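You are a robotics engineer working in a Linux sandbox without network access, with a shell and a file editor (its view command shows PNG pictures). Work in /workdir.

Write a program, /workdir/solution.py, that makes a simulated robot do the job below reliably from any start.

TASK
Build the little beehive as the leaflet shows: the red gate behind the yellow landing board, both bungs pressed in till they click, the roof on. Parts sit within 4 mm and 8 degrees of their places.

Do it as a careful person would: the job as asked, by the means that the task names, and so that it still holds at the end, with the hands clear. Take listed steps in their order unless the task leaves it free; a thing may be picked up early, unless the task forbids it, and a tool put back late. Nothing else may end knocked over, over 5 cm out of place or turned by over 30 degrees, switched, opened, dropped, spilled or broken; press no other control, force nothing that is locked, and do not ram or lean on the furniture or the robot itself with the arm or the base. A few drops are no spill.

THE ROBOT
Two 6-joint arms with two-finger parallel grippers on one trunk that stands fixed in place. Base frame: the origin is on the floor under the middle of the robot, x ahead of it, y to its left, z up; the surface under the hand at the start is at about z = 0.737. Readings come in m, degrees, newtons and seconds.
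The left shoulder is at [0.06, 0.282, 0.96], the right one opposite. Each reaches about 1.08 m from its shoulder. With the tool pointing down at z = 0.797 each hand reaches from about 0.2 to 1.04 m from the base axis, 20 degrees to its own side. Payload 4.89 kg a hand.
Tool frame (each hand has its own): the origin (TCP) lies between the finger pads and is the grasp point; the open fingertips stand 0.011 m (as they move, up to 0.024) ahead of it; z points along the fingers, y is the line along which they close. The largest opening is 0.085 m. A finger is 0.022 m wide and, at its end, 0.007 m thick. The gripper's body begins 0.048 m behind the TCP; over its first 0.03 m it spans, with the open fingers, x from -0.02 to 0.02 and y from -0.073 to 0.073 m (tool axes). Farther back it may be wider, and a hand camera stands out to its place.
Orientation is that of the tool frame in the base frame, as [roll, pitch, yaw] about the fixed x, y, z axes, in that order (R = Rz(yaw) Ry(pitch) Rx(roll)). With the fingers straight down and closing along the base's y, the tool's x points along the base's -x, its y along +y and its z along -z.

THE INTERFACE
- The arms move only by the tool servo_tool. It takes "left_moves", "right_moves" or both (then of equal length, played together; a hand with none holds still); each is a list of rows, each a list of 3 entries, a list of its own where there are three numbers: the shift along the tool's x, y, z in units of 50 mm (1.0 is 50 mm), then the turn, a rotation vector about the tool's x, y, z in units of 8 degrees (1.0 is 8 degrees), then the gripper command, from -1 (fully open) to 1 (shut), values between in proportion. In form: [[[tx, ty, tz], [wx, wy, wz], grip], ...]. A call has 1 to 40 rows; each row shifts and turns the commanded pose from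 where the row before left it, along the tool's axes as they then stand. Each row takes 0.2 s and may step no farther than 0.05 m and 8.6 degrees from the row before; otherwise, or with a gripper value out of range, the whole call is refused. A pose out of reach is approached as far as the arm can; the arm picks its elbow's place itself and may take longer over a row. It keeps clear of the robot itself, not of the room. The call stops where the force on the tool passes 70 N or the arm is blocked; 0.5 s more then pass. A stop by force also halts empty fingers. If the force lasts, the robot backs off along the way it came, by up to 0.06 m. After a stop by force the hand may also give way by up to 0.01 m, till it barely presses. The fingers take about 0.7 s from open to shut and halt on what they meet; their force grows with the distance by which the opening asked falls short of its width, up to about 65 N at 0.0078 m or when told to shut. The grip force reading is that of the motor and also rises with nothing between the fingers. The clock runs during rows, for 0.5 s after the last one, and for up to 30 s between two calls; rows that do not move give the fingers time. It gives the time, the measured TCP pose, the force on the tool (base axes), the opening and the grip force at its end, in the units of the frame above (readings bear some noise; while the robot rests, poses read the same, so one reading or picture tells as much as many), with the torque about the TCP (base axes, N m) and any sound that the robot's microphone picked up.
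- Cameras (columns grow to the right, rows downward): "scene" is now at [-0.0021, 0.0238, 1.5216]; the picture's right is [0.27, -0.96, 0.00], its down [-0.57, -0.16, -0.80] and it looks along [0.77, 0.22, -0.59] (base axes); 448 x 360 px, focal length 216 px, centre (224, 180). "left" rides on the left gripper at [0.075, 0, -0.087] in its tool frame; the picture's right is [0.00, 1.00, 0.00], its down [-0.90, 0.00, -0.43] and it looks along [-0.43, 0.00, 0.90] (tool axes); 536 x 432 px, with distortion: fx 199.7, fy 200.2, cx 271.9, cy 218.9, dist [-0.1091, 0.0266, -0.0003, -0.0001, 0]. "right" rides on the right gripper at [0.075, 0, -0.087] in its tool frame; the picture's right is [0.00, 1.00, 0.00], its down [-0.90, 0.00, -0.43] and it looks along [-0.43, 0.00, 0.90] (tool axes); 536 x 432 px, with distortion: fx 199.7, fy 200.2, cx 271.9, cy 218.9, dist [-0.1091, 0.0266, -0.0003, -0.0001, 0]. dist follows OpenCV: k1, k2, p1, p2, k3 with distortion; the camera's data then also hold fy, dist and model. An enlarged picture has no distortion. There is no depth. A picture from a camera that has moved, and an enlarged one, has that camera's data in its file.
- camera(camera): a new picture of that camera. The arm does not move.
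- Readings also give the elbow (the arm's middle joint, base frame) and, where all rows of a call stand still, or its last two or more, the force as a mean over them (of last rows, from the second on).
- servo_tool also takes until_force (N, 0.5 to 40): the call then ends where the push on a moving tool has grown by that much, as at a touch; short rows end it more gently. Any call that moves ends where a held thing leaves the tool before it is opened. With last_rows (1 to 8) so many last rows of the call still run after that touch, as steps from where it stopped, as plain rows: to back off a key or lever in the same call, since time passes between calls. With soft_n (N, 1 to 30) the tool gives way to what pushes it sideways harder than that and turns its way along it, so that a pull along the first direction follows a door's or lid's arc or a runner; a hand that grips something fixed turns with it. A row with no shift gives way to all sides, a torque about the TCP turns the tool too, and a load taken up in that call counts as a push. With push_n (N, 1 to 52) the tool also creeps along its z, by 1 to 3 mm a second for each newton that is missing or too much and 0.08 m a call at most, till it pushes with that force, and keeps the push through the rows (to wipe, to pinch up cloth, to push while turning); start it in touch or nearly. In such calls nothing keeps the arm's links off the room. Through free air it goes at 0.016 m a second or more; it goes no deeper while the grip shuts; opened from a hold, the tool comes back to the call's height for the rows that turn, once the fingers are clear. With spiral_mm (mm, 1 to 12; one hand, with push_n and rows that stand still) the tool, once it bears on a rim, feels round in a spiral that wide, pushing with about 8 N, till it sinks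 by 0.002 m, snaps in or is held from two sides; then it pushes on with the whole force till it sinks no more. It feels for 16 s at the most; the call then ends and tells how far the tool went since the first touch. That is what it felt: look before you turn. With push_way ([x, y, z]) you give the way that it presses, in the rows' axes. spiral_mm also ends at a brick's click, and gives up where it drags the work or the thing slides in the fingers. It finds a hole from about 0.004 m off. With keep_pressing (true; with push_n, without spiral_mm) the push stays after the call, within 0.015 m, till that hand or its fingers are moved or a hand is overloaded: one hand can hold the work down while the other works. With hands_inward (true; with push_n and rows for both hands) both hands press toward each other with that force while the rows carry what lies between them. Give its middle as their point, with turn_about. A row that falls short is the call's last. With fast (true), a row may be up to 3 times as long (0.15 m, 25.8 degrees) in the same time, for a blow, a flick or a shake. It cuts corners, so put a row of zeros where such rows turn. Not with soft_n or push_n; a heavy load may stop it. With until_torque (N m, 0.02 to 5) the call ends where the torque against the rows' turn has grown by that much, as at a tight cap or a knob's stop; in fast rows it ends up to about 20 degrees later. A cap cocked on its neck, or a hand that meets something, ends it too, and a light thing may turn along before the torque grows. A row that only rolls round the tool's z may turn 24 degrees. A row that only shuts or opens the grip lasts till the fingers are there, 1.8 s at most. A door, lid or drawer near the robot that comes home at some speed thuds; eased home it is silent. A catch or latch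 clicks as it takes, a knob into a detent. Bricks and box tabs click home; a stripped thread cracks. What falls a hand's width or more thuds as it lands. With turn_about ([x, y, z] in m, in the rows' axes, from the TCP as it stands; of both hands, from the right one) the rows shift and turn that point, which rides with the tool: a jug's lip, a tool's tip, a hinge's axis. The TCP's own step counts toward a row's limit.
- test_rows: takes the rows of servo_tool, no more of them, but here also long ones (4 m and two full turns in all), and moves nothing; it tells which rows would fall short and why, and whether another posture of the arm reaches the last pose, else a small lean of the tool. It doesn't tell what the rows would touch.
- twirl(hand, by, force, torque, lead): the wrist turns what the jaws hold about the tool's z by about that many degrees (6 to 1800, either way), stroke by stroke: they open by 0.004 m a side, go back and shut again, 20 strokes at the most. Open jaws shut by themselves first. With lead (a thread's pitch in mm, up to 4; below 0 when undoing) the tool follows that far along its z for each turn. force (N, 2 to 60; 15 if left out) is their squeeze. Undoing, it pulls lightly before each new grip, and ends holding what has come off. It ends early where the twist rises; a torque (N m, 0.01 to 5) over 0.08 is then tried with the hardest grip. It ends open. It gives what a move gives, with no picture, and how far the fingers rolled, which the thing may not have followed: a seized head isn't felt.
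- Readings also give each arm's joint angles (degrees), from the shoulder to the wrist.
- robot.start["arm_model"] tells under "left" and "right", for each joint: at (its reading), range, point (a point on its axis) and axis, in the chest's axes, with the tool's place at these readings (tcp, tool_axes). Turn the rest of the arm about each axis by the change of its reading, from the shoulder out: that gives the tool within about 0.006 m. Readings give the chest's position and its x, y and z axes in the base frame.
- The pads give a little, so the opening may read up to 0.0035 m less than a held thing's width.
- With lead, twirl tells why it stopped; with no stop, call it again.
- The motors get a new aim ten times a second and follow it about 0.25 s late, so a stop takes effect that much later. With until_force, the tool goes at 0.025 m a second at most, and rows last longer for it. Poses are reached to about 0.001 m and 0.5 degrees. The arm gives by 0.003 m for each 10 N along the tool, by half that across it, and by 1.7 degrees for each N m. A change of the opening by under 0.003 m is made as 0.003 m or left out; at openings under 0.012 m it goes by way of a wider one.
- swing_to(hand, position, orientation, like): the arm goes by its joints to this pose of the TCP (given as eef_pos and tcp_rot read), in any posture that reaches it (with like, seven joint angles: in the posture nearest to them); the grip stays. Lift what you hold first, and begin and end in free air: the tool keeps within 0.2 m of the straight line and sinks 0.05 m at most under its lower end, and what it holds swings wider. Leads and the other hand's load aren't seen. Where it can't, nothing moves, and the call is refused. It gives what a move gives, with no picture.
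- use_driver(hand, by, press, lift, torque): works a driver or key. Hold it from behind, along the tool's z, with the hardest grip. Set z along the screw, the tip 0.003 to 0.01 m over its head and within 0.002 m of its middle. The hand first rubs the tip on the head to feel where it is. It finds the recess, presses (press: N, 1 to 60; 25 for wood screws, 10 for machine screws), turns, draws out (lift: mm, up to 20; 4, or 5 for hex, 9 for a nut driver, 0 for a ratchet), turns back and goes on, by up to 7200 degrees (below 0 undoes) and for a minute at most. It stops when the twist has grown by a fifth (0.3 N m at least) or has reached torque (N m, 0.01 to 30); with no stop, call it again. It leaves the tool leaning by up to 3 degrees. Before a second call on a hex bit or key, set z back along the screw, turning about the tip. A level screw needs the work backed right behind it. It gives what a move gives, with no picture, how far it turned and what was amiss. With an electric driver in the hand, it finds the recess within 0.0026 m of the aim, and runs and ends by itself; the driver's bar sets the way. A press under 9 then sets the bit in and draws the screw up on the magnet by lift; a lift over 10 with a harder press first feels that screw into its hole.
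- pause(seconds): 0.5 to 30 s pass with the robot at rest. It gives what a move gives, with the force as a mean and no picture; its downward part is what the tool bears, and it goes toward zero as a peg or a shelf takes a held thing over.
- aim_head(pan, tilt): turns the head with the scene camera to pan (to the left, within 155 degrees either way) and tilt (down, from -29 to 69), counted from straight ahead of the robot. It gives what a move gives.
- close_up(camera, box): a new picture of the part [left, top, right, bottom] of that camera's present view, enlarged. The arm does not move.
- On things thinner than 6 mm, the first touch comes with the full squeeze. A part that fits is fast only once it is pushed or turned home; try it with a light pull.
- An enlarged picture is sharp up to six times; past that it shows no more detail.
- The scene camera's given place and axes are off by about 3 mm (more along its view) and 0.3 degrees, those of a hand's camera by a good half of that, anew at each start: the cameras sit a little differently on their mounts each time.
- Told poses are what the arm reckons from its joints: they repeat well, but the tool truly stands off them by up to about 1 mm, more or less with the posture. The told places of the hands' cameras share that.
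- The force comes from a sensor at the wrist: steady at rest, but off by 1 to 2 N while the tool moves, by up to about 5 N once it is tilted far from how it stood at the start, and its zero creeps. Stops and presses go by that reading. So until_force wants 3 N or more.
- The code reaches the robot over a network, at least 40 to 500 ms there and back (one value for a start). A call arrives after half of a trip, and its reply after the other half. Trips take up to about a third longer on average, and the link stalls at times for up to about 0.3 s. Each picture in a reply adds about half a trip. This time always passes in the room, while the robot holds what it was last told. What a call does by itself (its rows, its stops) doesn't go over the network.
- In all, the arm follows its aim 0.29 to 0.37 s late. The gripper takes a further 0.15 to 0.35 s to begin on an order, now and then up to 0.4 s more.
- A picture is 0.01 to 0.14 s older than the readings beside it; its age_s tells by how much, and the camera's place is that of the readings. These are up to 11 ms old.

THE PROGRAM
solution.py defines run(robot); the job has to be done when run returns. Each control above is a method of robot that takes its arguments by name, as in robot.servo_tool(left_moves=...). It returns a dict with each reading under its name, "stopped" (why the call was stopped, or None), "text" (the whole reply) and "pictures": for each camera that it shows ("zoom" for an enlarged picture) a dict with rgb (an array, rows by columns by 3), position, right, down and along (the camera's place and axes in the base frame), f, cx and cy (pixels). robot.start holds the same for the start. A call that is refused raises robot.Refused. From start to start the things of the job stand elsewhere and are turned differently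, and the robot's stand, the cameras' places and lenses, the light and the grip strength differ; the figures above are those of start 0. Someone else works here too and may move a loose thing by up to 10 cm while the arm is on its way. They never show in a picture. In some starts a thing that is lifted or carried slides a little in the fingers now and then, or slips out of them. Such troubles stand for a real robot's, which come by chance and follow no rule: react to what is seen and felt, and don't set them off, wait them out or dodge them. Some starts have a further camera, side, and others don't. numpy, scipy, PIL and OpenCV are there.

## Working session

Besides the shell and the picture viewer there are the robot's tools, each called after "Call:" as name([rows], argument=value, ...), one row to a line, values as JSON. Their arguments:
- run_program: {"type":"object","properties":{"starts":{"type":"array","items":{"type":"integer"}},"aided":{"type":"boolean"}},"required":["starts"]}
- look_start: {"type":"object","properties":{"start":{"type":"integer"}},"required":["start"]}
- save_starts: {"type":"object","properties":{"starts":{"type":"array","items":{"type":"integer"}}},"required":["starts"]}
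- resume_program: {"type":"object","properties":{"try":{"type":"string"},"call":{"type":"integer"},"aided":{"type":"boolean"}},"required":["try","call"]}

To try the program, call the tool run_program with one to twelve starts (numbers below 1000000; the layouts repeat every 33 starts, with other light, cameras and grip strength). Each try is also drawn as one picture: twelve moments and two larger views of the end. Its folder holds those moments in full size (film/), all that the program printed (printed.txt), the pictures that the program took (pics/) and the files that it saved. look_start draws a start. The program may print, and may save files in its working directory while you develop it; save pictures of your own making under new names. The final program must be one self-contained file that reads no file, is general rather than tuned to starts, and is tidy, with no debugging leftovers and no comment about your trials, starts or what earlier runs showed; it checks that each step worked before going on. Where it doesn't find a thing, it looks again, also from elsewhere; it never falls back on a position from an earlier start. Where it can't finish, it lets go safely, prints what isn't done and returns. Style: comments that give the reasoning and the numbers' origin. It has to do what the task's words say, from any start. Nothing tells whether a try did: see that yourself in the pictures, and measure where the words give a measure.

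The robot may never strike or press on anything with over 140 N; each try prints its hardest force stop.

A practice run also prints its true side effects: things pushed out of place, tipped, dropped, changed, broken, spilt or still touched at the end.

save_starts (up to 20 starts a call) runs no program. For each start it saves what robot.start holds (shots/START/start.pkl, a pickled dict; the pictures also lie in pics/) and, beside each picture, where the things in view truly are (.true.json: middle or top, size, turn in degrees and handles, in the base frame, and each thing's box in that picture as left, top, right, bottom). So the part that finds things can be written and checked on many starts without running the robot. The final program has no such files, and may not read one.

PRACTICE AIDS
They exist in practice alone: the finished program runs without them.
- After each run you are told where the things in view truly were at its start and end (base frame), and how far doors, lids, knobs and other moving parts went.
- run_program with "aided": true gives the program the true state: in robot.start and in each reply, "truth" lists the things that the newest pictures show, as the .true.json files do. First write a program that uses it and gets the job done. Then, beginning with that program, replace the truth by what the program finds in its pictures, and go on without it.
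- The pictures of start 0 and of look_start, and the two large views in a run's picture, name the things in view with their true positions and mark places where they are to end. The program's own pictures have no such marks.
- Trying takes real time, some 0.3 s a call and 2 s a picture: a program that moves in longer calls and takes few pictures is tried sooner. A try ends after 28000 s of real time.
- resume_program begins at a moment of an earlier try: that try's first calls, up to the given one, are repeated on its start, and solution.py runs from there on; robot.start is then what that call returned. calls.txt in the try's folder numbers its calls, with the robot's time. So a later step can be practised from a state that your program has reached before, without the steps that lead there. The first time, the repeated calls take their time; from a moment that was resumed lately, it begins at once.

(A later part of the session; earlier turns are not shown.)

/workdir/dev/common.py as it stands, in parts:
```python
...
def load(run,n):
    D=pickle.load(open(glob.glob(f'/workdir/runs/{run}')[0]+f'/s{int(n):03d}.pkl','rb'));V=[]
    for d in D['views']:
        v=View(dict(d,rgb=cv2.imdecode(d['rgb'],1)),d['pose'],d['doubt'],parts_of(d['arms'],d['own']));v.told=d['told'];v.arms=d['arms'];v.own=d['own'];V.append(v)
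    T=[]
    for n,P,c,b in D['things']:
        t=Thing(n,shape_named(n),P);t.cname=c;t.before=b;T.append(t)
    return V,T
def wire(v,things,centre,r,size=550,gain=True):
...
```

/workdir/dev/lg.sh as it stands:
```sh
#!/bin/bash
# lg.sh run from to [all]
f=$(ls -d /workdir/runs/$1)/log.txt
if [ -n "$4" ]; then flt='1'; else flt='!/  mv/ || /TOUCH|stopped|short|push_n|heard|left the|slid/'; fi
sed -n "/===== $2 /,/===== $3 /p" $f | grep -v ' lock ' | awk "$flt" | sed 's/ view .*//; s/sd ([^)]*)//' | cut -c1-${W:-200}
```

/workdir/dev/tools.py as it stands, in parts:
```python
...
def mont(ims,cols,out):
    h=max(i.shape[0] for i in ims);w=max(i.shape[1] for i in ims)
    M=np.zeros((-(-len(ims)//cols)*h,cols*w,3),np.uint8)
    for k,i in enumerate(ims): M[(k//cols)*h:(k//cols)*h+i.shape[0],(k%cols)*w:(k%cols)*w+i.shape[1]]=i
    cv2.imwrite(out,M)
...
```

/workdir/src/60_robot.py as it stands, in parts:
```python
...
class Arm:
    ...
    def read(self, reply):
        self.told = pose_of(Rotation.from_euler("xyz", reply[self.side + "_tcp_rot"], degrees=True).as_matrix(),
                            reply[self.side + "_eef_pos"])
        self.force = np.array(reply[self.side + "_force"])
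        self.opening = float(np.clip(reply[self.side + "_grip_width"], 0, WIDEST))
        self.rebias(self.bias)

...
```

```bash
cd /workdir; W=150 dev/lg.sh 014_start19 4 5 all | grep -v -E 'still|search|stock' | head -42
```

```text
[258|39] ===== 4 gate
[258|39] route gate 5.0 [('right', 'tcp 0 14 15 z 0.0 -1.0 0.0 x 0 0 1'), ('left', 'tcp 0 -20 95 z 0.0 0.3 -1.0 x 0 -1 -0')]
[262|39]   mv l 13  [ 500.5  550.2 1170.5] (0.5 0.2 0.5 | 0.13 -0.07 -0.04) F [0.8 0.8 0. ] w 13.2  
[267|39]   mv r 18  [541.7 218.2 835. ] (0.6 0.5 -0.2 | 0.11 0.15 0.07) F [ 0.9 -0.6 -1.7] w 68.4  
[267|39] snap 27 study gate [0.96]  dpart (1.1 1.7 -3.3 | -0.04 -1.79 0.57)
[268|39]   mv r 3 {'until_force': 6} [546.8 208.7 819.2] (-0.1 -0.5 0.7 | 0.12 -0.10 -0.26) F [ 0.6 -0.5 -1.8] w 68.4  
[271|40]   mv r 4 {'until_force': 5} [560.2 190.5 796.3] (0.5 -0.0 0.1 | 0.00 -0.00 0.00) F [ 1.2 -0.4 -1.9] w 68.4  
[273|40]   mv r 3  [560.1 190.7 796.1]  F [ 1.3 -0.2 -1. ] w 44.1  
[275|40]   mv r 3 {'until_force': 12} [560.1 190.5 820.4] (0.0 -0.2 -0.7 | -0.08 -0.06 -0.00) F [ 1.  -0.3 -2.4] w 44.1  
[275|40] route gate 3.0 [('right', 'tcp 0 14 15 z -0.0 -1.0 0.0 x 0 0 1'), ('left', 'tcp 0 -20 95 z 0.0 0.3 -1.0 x 0 -1 -0')]
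[280|40]   mv r 19  [ 600.5   11.7 1026.6] (0.5 -1.5 -0.3 | 0.27 0.05 -0.02) F [2.  2.6 1.2] w 44.1  
[284|40]   mv l 16  [ 602.2  133.2 1089.9] (1.6 0.4 0.2 | -0.06 -0.02 0.28) F [0.  0.7 1.5] w 30.0  
[284|40] snap 28 study gate [0.77]  dhold (-0.4 0.0 0.9 | 0.06 -2.59 0.00)
[286|40]   mv l 3 {'until_force': 6} [ 600.2  120.8 1072.9] (-0.7 -0.1 -0.2 | 0.12 0.14 -0.07) F [0.1 1.3 2.1] w 30.0  
[287|40]   mv l 2  [ 601.   121.2 1072.8] (-0.2 0.4 -0.1 | -0.00 0.05 0.01) F [-0.3  1.3  1.7] w 30.0  
[289|40]   mv l 4 {'until_force': 5} [ 601.1   92.7 1057.1] (0.2 -0.7 0.2 | -0.00 -0.00 -0.00) F [0.4 1.5 2.4] w 30.0  
[291|40]   mv l 3  [ 601.1   92.6 1057.1]  F [0.5 1.8 2.3] w 0.0  
[293|40]   mv l 3  [ 601.1   92.7 1057.1]  F [0.7 1.6 2.4] w 30.0  
[295|40]   mv l 5  [ 600.9  136.8 1082.1] (-0.0 0.2 0.1 | 0.12 0.14 -0.07) F [0.7 0.9 1.4] w 30.0  
[295|40] SETBACK the fingers missed the gate
[299|40]   mv l 16  [ 500.3  550.6 1167.6] (0.3 0.6 -2.4 | -0.13 -0.48 -0.22) F [0.9 0.1 0.1] w 30.0  
[299|40] route gate 3.0 [('right', 'tcp 0 14 15 z -0.0 -1.0 0.0 x 0 0 1'), ('left', 'tcp 0 -20 95 z 0.0 0.3 -1.0 x 0 -1 -0')]
[300|40]   mv r 2  [ 600.1   12.8 1028.3] (0.2 0.2 0.1 | 0.02 0.11 0.09) F [2.6 2.  1.7] w 44.1  
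[304|40]   mv l 16  [ 601.4  135.4 1088.3] (1.3 -0.2 0.1 | 0.02 0.16 0.34) F [1.1 1.2 2. ] w 30.0  
[304|40] snap 30 study gate [0.77]  dhold (0.1 0.0 -0.0 | 0.08 -0.12 0.04)
[307|40]   mv l 3 {'until_force': 6} [ 600.6  120.2 1079.1] (0.4 0.0 0.5 | 0.12 0.08 -0.04) F [0.5 1.6 2.2] w 30.0  
[309|40]   mv l 4 {'until_force': 5} [ 599.7   92.6 1062.5] (-0.9 -0.2 0.0 | 0.00 0.00 -0.00) F [-0.6  1.1  2. ] w 30.0  
[311|40]   mv l 3  [ 599.6   92.6 1062.6]  F [0.1 1.3 1.6] w 0.0  
[313|40]   mv l 3  [ 599.6   92.6 1062.6]  F [0.3 1.3 1.8] w 30.0  
[314|40]   mv l 5  [ 600.8  135.9 1088.2] (0.6 0.3 0.3 | 0.12 0.09 0.06) F [-0.1  0.6  1.3] w 30.0  
[314|40] SETBACK the fingers missed the gate
[318|40]   mv l 16  [ 500.5  550.3 1169.7] (0.5 0.3 -0.3 | -0.15 0.04 -0.36) F [0.4 1.4 0.3] w 30.0  
[318|41] route gate 3.2 [('right', 'tcp 0 14 15 z -0.0 -1.0 0.0 x 0 0 1'), ('left', 'tcp 0 -25 94 z 0.0 0.5 -0.9 x 0 -1 -1')]
[320|41]   mv r 2  [ 599.9   13.8 1023.5] (-0.1 0.3 -0.1 | 0.04 -0.36 0.06) F [2.4 1.8 1.9] w 44.1  
[324|41]   mv l 16  [ 601.6  139.1 1082.2] (2.2 1.1 -0.7 | 0.12 -0.11 0.43) F [0.  1.  1.7] w 30.0  
[324|41] snap 32 study gate [0.79]  dhold (0.0 -0.1 0.1 | -0.31 -0.04 0.10)
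[326|41]   mv l 3 {'until_force': 6} [ 599.9  121.5 1075.8] (-0.1 -0.3 0.2 | -0.13 -0.24 -0.22) F [0.2 1.1 1.7] w 30.0  
[328|41]   mv l 4 {'until_force': 5} [ 599.5   92.1 1062.7] (-0.3 0.0 -0.5 | 0.00 0.00 -0.00) F [-0.5  1.5  1.8] w 30.0  
[330|41]   mv l 3  [ 599.6   92.2 1062.7]  F [-0.2  1.4  1.6] w 0.0  
[332|41]   mv l 3  [ 599.6   92.2 1062.7]  F [-0.4  1.6  1.7] w 30.0  
[334|41]   mv l 5  [ 600.   138.2 1082.6] (-0.0 -0.2 -0.1 | -0.02 0.28 -0.01) F [0.5 0.9 2. ] w 30.0  
[334|41] SETBACK the fingers missed the gate
```

```bash
cd /workdir && W=150 dev/lg.sh 014_start17 8 9 all | grep -v -E 'still|stock' | head -48;  W=150 dev/lg.sh 014_start4 15 16 | head -8; W=150 dev/lg.sh 014_start9 4 5 | head -20
```

```text
[412|43] ===== 8 frame
[412|44] route frame 1.24 [('right', 'tcp 0 -30 6 z 0.0 0.3 -1.0 x 0 -1 -0')]
[417|44]   mv l 12  [ 499.1  549.8 1170.4] (-0.9 -0.2 0.4 | -0.01 -0.12 0.07) F [-0.4 -0.7 -0.2] w 15.6  
[420|44]   mv r 12  [ 819.  -277.3  919.6] (1.0 -0.8 0.3 | -0.08 0.05 -0.08) F [0.  0.3 0.4] w 21.7  
[420|44] snap 42 study frame [0.92 0.83]  dpart (-0.0 -0.0 0.0 | -0.07 0.16 -0.07) dbase (0.0 -0.0 -0.1 | -0.05 -0.03 0.01)
[423|44]   mv r 3 {'until_force': 6} [ 822.6 -274.8  902. ] (-0.3 0.7 -0.1 | -0.06 -0.16 -0.11) F [-0.3 -0.1  0.2] w 21.7  
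[424|44]   mv r 2  [ 822.6 -275.9  902.2] (0.0 -0.1 0.2 | 0.00 -0.00 0.00) F [-0.1  0.1  0. ] w 21.7  
[427|44]   mv r 4 {'until_force': 5} [ 830.5 -274.1  870.9] (-0.2 -0.0 -0.4 | 0.00 -0.00 0.00) F [-0.1  0.8  0.3] w 21.7  
[429|44]   mv r 3  [ 830.4 -274.   870.8]  F [0.1 0.4 0.1] w 16.0  
[434|44]   mv r 9 {'until_force': 12} [ 830.3 -274.   984.2] (-0.1 0.0 0.2 | -0.00 0.00 -0.00) F [-0.2 -0.4 -0.8] w 16.0  
[436|44]   mv r 13  [ 847.7 -113.  1016.8] (-43.2 -142.1 12.3 | -0.42 0.33 -22.29) F [-1.1 -0.1 -0.1] w 0.0 stopped in row 7 (right hand): the held th
[436|44] SETBACK the frame slipped out of the fingers
[440|44]   mv r 16  [ 499.8 -550.4 1169.6] (-0.2 -0.4 -0.4 | 0.16 0.02 -0.11) F [0.1 0.2 0.1] w 0.0  
[440|45] search frame [0.36, 0.36, 0.3, 0.36, 0.36, 0.3]
[440|46] search frame [0.68, 0.71, 0.66, 0.52, 0.68, 0.65]
[440|46] search frame [0.12]
[440|46] search frame [0.0]
[447|46]   mv r 15  [1032.8 -631.5 1017.1] (-0.2 1.1 -0.4 | -0.36 0.08 0.44) F [-0.7  0.3  0.3] w 0.0  
[447|47] search frame [0.26, 0.17, 0.24, 0.18, 0.16, 0.24]
[447|49] search frame [0.31, 0.31, 0.28, 0.35, 0.35, 0.33]
[447|49] search frame [0.12]
[447|49] search frame [0.0]
[455|49]   mv r 15  [ 500.4 -548.1 1170.5] (0.4 1.9 0.5 | 0.06 -0.18 -0.21) F [ 0.3 -0.3  0.2] w 0.0  
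[459|49]   mv l 14  [ 819.7  159.1 1040.9] (0.2 -0.9 -0.1 | 0.01 0.04 -0.14) F [-0.6  0.6 -0.6] w 15.6  
[459|51] search frame [0.21, 0.2, 0.17, 0.16, 0.16, 0.12]
[459|52] search frame [0.5, 0.41, 0.5, 0.53, 0.5, 0.51]
[459|52] search frame [0.15]
[459|52] search frame [0.04]
[466|52]   mv l 14  [ 498.3  549.6 1169.8] (-1.7 -0.4 -0.2 | -0.21 -0.22 0.07) F [-0.7 -0.5 -0.5] w 15.6  
[466|52] route frame 2.29 [('right', 'tcp 0 41 11 z 0.0 -0.7 -0.7 x 0 1 -1')]
[471|52]   mv r 19  [1051.5 -590.2  834.4] (0.1 0.0 0.7 | 0.15 0.07 -0.07) F [ 1.  -0.2  0.1] w 39.9  
[471|53] snap 46 study frame [0.66]  dpart (12.8 -8.6 -9.9 | -1.18 -1.03 -2.56)
[471|53] SETBACK the frame cannot be taken as planned
[476|53]   mv r 19  [ 498.7 -550.  1168.5] (-1.3 0.0 -1.5 | -0.07 -0.21 -0.13) F [ 0.8 -0.3  0.3] w 39.9  
[476|53] route frame 3.38 [('right', 'tcp 0 57 7 z 0.0 -0.9 -0.5 x 0 0 -1')]
[482|53]   mv r 17  [1050.3 -612.4  828. ] (0.2 1.4 -0.2 | 0.18 0.25 -0.05) F [-0.2 -0.4  0. ] w 39.9  
[482|53] snap 48 study frame [0.62]  dpart (23.8 -11.1 -16.1 | 0.80 -1.03 -1.18)
[482|53] SETBACK the frame cannot be taken as planned
[486|53]   mv r 17  [ 499.1 -550.9 1167.7] (-0.9 -0.9 -2.3 | -0.27 -0.24 0.14) F [ 0.1 -0.6  0.8] w 39.9  
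[486|54] search frame [0.38, 0.32, 0.31, 0.37, 0.26, 0.38]
[486|55] search frame [0.78, 0.69, 0.64, 0.84, 0.69, 0.51]
[486|55] search frame [0.14]
[486|55] search frame [0.0]
[493|55]   mv r 15  [1032.7 -636.6 1017.2] (-0.6 0.9 -0.3 | 0.42 0.19 0.32) F [-0.5 -0.2  0.3] w 39.9  
[493|57] search frame [0.2, 0.16, 0.2, 0.16, 0.11, 0.22]
[493|58] search frame [0.32, 0.27, 0.28, 0.26, 0.29, 0.26]
[493|58] search frame [0.11]
[493|58] search frame [0.0]
[683|71] ===== 15 roof
[683|71] route roof 0.0 [('left', 'tcp -0 0 92 z 0.0 -0.0 -1.0 x 1 0 0')]
[692|71] snap 68 study roof [0.84]  dpart (0.4 1.3 1.1 | -0.12 -0.46 0.05)
[700|71]   mv l 3 {'until_force': 12} [740.2 482.5 866.2] (0.1 0.2 0.0 | 0.11 -0.09 0.10) F [-0.6  0.1  1. ] w 0.0 stopped in row 3 (left hand): the h
[700|71] SETBACK the roof slipped out of the fingers
[703|72] search roof [0.78, 0.78, 0.8, 0.59, 0.76, 0.56]
[703|72] snap 69 stock
[703|72] route roof 0.0 [('left', 'tcp -0 0 92 z 0.0 -0.0 -1.0 x 1 0 0')]
[239|28] ===== 4 gate
[239|30] route gate 9.68 [('left', 'tcp 0 -15 95 z 0.0 -0.0 -1.0 x 0 -1 0'), ('right', 'tcp 0 -14 15 z 0.0 1.0 -0.0 x 0 -0 -1'), ('left', 'tcp 0 -10 1
[246|30] snap 21 study gate [0.9  0.89]  dpart (0.3 -0.1 -0.2 | -0.36 -0.95 -0.47) dbase (0.5 -0.3 -0.1 | 0.00 -0.00 -0.47)
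[259|30] route gate 8.5 [('left', 'tcp 0 -15 95 z 0.0 -0.0 -1.0 x 0 -1 0'), ('right', 'tcp 0 -14 15 z 0.0 1.0 -0.0 x 0 -0 -1'), ('left', 'tcp 0 -10 10
[269|30] snap 22 study gate [0.92]  dhold (-0.9 -0.5 -0.0 | -0.40 0.28 -0.29)
[287|30] route gate 3.5 [('right', 'tcp -0 -14 15 z -0.0 1.0 -0.0 x 0 -0 -1'), ('left', 'tcp 0 -10 101 z 0.0 -0.5 -0.9 x 0 1 -0')]
[293|30] snap 23 study gate [0.93]  dhold (-0.8 0.2 1.2 | 0.33 0.28 -0.22)
[316|31] snap 24 study gate [0.86 0.89]  dhold (0.5 -0.0 -0.4 | 0.27 -0.18 0.37) dbase (-0.2 -0.4 0.1 | 0.01 -0.01 0.01)
[321|32] snap 25 study gate [0.85 0.9 ]  dhold (0.1 -0.0 -0.1 | 0.05 -0.08 0.01) dbase (0.1 -0.0 0.2 | 0.01 0.00 0.01)
[326|32] off at entry (0.5 -0.1 -0.5 | -0.35 0.11 -0.04)
[330|32] lowered to 11.7 drop 9.999999999999988
[334|32] snap 26 study gate [0.06 0.9 ]  dpart (-0.2 2.2 0.6 | -1.32 0.08 0.33) dbase (-0.2 0.2 0.1 | 0.00 0.01 -0.02)
[334|32] SETBACK the gate is not where it was
[341|33] search gate [0.0, 0.0, 0.0, 0.0, 0.0, 0.0]
[341|34] search gate [0.7, 0.46, 0.0, 0.45, 0.32, 0.02]
[341|34] search gate [0.0]
[341|34] search gate [0.0]
[341|34] snap 27 stock
[349|36] search gate [0.0, 0.0, 0.0, 0.0, 0.0, 0.0]
[349|37] search gate [0.0, 0.0, 0.0, 0.0, 0.0, 0.0]
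```

```bash
cd /workdir && cat > tmp/v.py <<'EOF'
exec(open('/workdir/dev/common.py').read())
ims=[]
for n,k,r in [(27,0,200),(28,0,200),(28,2,100)]:
    V,T=load('014_start19',n);g=[t for t in T if t.name=='gate'][0]
    ims.append(wire(V[k],[g],g.middle,r,400))
V,T=load('014_start9',26);g=[t for t in T if t.name=='gate'][0]
ims.append(wire(V[0],[g],g.middle,200,400))
P=np.array([0.844,-0.176,0.873])
for n,k,r in [(43,0,90),(44,1,250),(45,1,250)]:
    V,T=load('014_start17',n);ims.append(wire(V[k],[],P,r,400))
mont(ims,4,'/workdir/tmp/m.png')
EOF
python3 tmp/v.py; grep -h -E 'held thing' runs/01[34]*/log.txt | cut -c1-400
```

```text
[95|24]   mv l 10 {'until_force': 12} [ 704.1 -165.3  902.7] (-0.3 -0.3 -87.9 | -0.02 0.10 0.07) F [-0.1  0.1 -0.7] w 0.0 stopped in row 3 (left hand): the held thing left the tool; the commanded pose is now the measured one stopped in row 3 (left hand): the held thing left the tool; the commanded pose is now the measured one
[436|44]   mv r 13  [ 847.7 -113.  1016.8] (-43.2 -142.1 12.3 | -0.42 0.33 -22.29) F [-1.1 -0.1 -0.1] w 0.0 stopped in row 7 (right hand): the held thing left the tool; the commanded pose is now the measured one stopped in row 7 (right hand): the held thing left the tool; the commanded pose is now the measured one
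[700|71]   mv l 3 {'until_force': 12} [740.2 482.5 866.2] (0.1 0.2 0.0 | 0.11 -0.09 0.10) F [-0.6  0.1  1. ] w 0.0 stopped in row 3 (left hand): the held thing left the tool; the commanded pose is now the measured one stopped in row 3 (left hand): the held thing left the tool; the commanded pose is now the measured one
```

View /workdir/tmp/m.png

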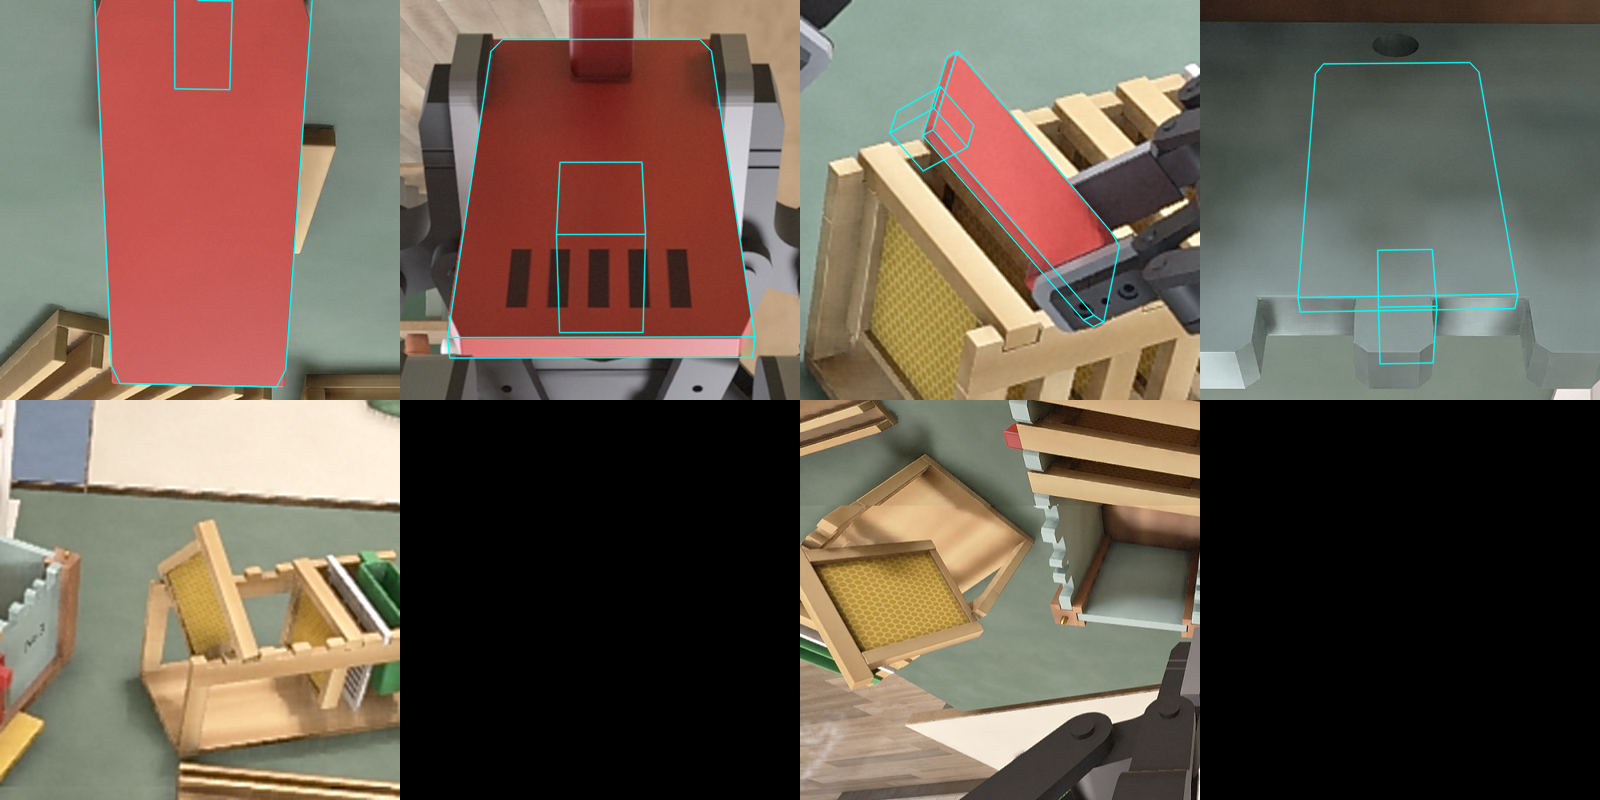

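```bash
cd /workdir && cat > tmp/v.py <<'EOF'
exec(open('/workdir/dev/common.py').read())
V,T=load('014_start17',43);a=V[0].rgb[:,:,::-1].astype(np.uint8);print(a.shape,V[0].f)
V,T=load('014_start17',46);b=V[0].rgb[:,:,::-1].astype(np.uint8)
cv2.imwrite('/workdir/tmp/m.png',np.hstack([a[200:632,250:],b]))
EOF
python3 tmp/v.py; W=130 dev/lg.sh 014_start5 13 15 | grep -v stock | head -48;  W=130 dev/lg.sh 014_start8 13 15 all | grep -B8 -A8 SETBACK
```

```text
(720, 896, 3) 493.4
[620|70] ===== 13 bung
[620|70] route bung 0.0 [('left', 'tcp 0 0 32 z 0.0 -0.0 -1.0 x 0 -1 0')]
[629|71] snap 62 study bung [0.98]  dpart (1.0 0.7 -0.3 | -0.18 0.20 0.13)
[644|71] snap 63 study bung [0.77 0.9 ]  dhold (-0.6 -0.3 0.2 | -0.73 1.80 0.26) dbase (-0.8 -0.4 -0.1 | -0.02 0.01 -0.04)
[647|72] snap 64 study bung [0.8 0.9]  dhold (0.6 -0.0 0.6 | -0.15 -2.84 -0.41) dbase (-0.3 0.1 0.0 | -0.01 0.01 0.09)
[650|72] off at entry (-0.5 -0.2 0.7 | 0.19 -0.15 -0.04)
[652|72]   mv l 9 {'until_force': 5} [893.3 225.2 921.9] (0.1 -0.2 5.6 | 0.00 -0.00 -0.00) F [ 0.9 -0.3  0.7] w 31.9 stopped in ro
[652|72] lowered to 6.6 drop 1.0000000000000044
[656|73] snap 65 study bung [0.91 0.92]  dpart (-0.1 0.3 6.5 | -0.47 0.42 0.61) dbase (0.5 0.2 -0.1 | -0.01 0.01 0.07)
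[656|73] seated (-0.7 -0.3 6.7 | -0.48 -0.37 0.61)
[664|73]   mv l 13 {'until_force': 4} [893.5 224.6 933. ] (0.0 -0.2 3.2 | -0.15 0.10 -0.02) F [-0.4 -0.1  1.3] w 0.0 stopped in ro
[666|73]   mv l 8 {'push_n': 15} [893.5 224.  931.4]  F [-1.8  0.2 16. ] w 0.0  
[669|73]   mv l 8 {'push_n': 30} [893.2 223.9 929.6]  F [-3.7  0.6 30.4] w 0.0  
[671|73]   mv l 8 {'push_n': 42} [893.2 224.3 925.5]  F [-6.   1.2 42. ] w 0.0  heard: snap
[673|73] snap 66 study bung [0.96 0.92]  dpart (0.1 0.1 -6.8 | 1.42 -0.45 0.20) dbase (-0.2 0.1 -0.0 | -0.00 0.03 -0.03)
[673|73] seated (-0.5 -0.3 -0.1 | 0.26 0.93 0.84)
[673|73] ===== 14 bung
[673|73] route bung 0.33 [('left', 'tcp 0 6 34 z 0.0 -0.3 -1.0 x 0 1 -0')]
[677|74] snap 67 study bung [0.94]  dpart (0.2 -0.5 -0.1 | 0.83 -0.42 -0.54)
[694|75] snap 68 study bung [0.85 0.87]  dhold (-0.9 0.3 1.0 | 1.01 -1.26 0.06) dbase (0.1 0.5 -0.1 | -0.02 0.02 -0.03)
[697|75] snap 69 study bung [0.82 0.88]  dhold (0.0 0.0 0.2 | -0.10 -0.15 -0.05) dbase (-0.0 -0.0 -0.0 | -0.00 0.01 0.01)
[700|75] off at entry (0.3 0.0 0.0 | -0.07 -0.34 -0.03)
[702|75]   mv l 9 {'until_force': 5} [916.4  82.6 924.7] (0.1 -0.3 6.0 | -0.00 0.00 0.00) F [ 0.8 -0.1  0.3] w 31.2 stopped in row
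[702|75] lowered to 7.0 drop 1.0000000000000044
[708|76] snap 70 study bung [0.79 0.86]  dhold (-0.1 -0.3 -0.4 | -0.70 0.80 -1.10) dbase (-0.4 -0.0 0.1 | -0.02 0.01 -0.05)
[712|76] off at entry (0.2 0.2 0.4 | -0.10 -0.23 0.22)
[714|76]   mv l 9 {'until_force': 5} [915.9  83.4 924.4] (0.1 -0.1 6.0 | -0.14 0.01 -0.02) F [ 0.6 -0.6  1. ] w 31.2 stopped in ro
[714|76] lowered to 7.0 drop 1.0000000000000044
[718|77] snap 71 study bung [0.86 0.86]  dpart (0.2 0.2 7.1 | 0.23 0.42 -0.06) dbase (0.6 0.2 0.0 | -0.00 0.00 -0.02)
[718|77] seated (-0.8 -0.4 7.1 | -0.35 0.32 0.01)
[730|77]   mv l 13 {'until_force': 4} [920.5  78.1 935.7] (0.2 -0.3 3.9 | 0.04 0.09 -0.25) F [0.5 0.  1. ] w 0.0 stopped in row 13
[732|77]   mv l 8 {'push_n': 15} [920.   79.1 933.9]  F [-4.4  3.1 15.7] w 0.0  
[735|77]   mv l 8 {'push_n': 30} [918.1  81.4 930.8]  F [-8.8  8.3 29.4] w 0.0  
[737|77]   mv l 8 {'push_n': 42} [919.5  80.3 930.2]  F [-9.6  7.5 42.5] w 0.0  
[740|77]   mv l 8 {'push_n': 52} [919.4  80.3 930.1]  F [-9.5  5.8 51.3] w 0.0  
[742|78] snap 72 study bung [0.9  0.85]  dpart (1.4 -0.9 -3.6 | -10.87 -6.75 0.83) dbase (0.2 -0.6 0.1 | -0.04 0.01 -0.36)
[742|78] seated (-1.1 0.8 3.2 | 4.37 -11.55 1.17)
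[742|78] SETBACK the bung does not sit right
[754|79] snap 74 study bung [0.91 0.87]  dpart (-1.1 0.5 0.3 | 0.25 1.33 0.71) dbase (-0.6 0.5 -0.2 | -0.01 -0.01 0.26)
[754|79] seated (-1.1 0.1 3.7 | 3.15 -11.03 1.72)
[754|79] route bung 0.33 [('left', 'tcp -6 -2 34 z 0.3 0.1 -1.0 x -1 -0 -0')]
[758|80] snap 75 study bung [0.88 0.88]  dpart (0.5 0.6 -0.3 | -0.88 -0.71 -1.19) dbase (-0.0 0.3 0.1 | -0.03 -0.02 -0.33)
[775|82] snap 76 study bung [0.84 0.86]  dhold (0.6 -0.5 0.1 | -1.27 -2.49 -0.42) dbase (0.5 -3.9 -0.2 | -0.04 -0.02 0.81)
[780|83] snap 77 study bung [0.79 0.8 ]  dhold (0.0 0.1 -0.0 | 0.10 0.41 0.03) dbase (0.1 0.4 0.0 | -0.02 -0.01 0.25)
[786|83] off at entry (-0.0 0.0 0.0 | -0.37 -0.04 -0.35)
[788|83]   mv l 9 {'until_force': 5} [919.   77.6 924.3] (0.1 0.3 6.4 | -0.00 -0.00 0.00) F [0.5 0.1 0.8] w 31.9 stopped in row 8 
[788|83] lowered to 7.4 drop 1.0000000000000044
[790|85] snap 78 study bung [0.78 0.81]  dhold (0.1 -0.2 0.0 | -0.55 -0.22 -0.36) dbase (0.0 0.2 0.0 | -0.04 -0.00 -0.05)
[572|67] route bung 0.0 [('left', 'tcp 0 0 32 z 0.0 -0.0 -1.0 x 0 -1 0')]
[575|67]   mv l 9  [639.  250.1 829.1] (0.5 -0.7 0.6 | -0.08 0.19 -0.09) F [0.4 0.6 0.1] w 55.9  
[575|67] snap 62 study bung [1.]  dpart (0.2 0.2 -0.3 | 0.32 -0.60 0.26)
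[578|67]   mv l 3 {'until_force': 6} [637.8 251.  810.3] (-0.2 0.3 0.0 | -0.22 0.06 0.02) F [0.2 0.  0.3] w 55.9  
[580|67]   mv l 4 {'until_force': 5} [638.1 250.5 779.3] (-0.0 -0.6 1.0 | 0.08 0.05 0.00) F [ 0.5 -1.3  3. ] w 56.2  
[582|67]   mv l 3  [638.3 251.3 777.8]  F [0.3 0.  0.2] w 0.0  
[584|67]   mv l 3  [638.3 251.3 777.8]  F [ 0.1 -0.1  0.1] w 55.5  
[586|67]   mv l 5  [637.9 250.5 828.7] (0.1 -0.1 0.4 | -0.20 -0.16 0.11) F [ 0.2  0.2 -0.2] w 55.5  
[586|67] SETBACK the fingers missed the bung
[589|67]   mv l 13  [ 502.2  549.  1171.2] (2.2 -1.0 1.2 | 0.10 0.39 0.01) F [ 0.1 -0.1 -0.1] w 55.5  
[589|68] still bung 0.0 0.14
[589|68] search bung [0.6, 0.62, 0.66, 0.63, 0.6, 0.62]
[589|69] search bung [0.42, 0.36, 0.34, 0.39, 0.39, 0.42]
[589|69] search bung [0.3]
[589|69] snap 63 stock
[589|69] route bung 0.0 [('left', 'tcp 0 0 32 z 0.0 -0.0 -1.0 x 0 -1 0')]
[594|69]   mv l 13  [626.4 304.3 828.4] (0.8 -0.0 -0.1 | -0.01 -0.21 -0.24) F [0.5 0.6 0.6] w 55.5  Traceback (most recent call last):
  File "/workdir/tmp/v.py", line 4, in <module>
    cv2.imwrite('/workdir/tmp/m.png',np.hstack([a[200:632,250:],b]))
                                     ~~~~~~~~~^^^^^^^^^^^^^^^^^^^^^
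    return _nx.concatenate(arrs, 1, dtype=dtype, casting=casting)
           ~~~~~~~~~~~~~~~^^^^^^^^^^^^^^^^^^^^^^^^^^^^^^^^^^^^^^^
ValueError: all the input array dimensions except for the concatenation axis must match exactly, but along dimension 0, the array at index 0 has size 432 and the array at index 1 has size 434
```

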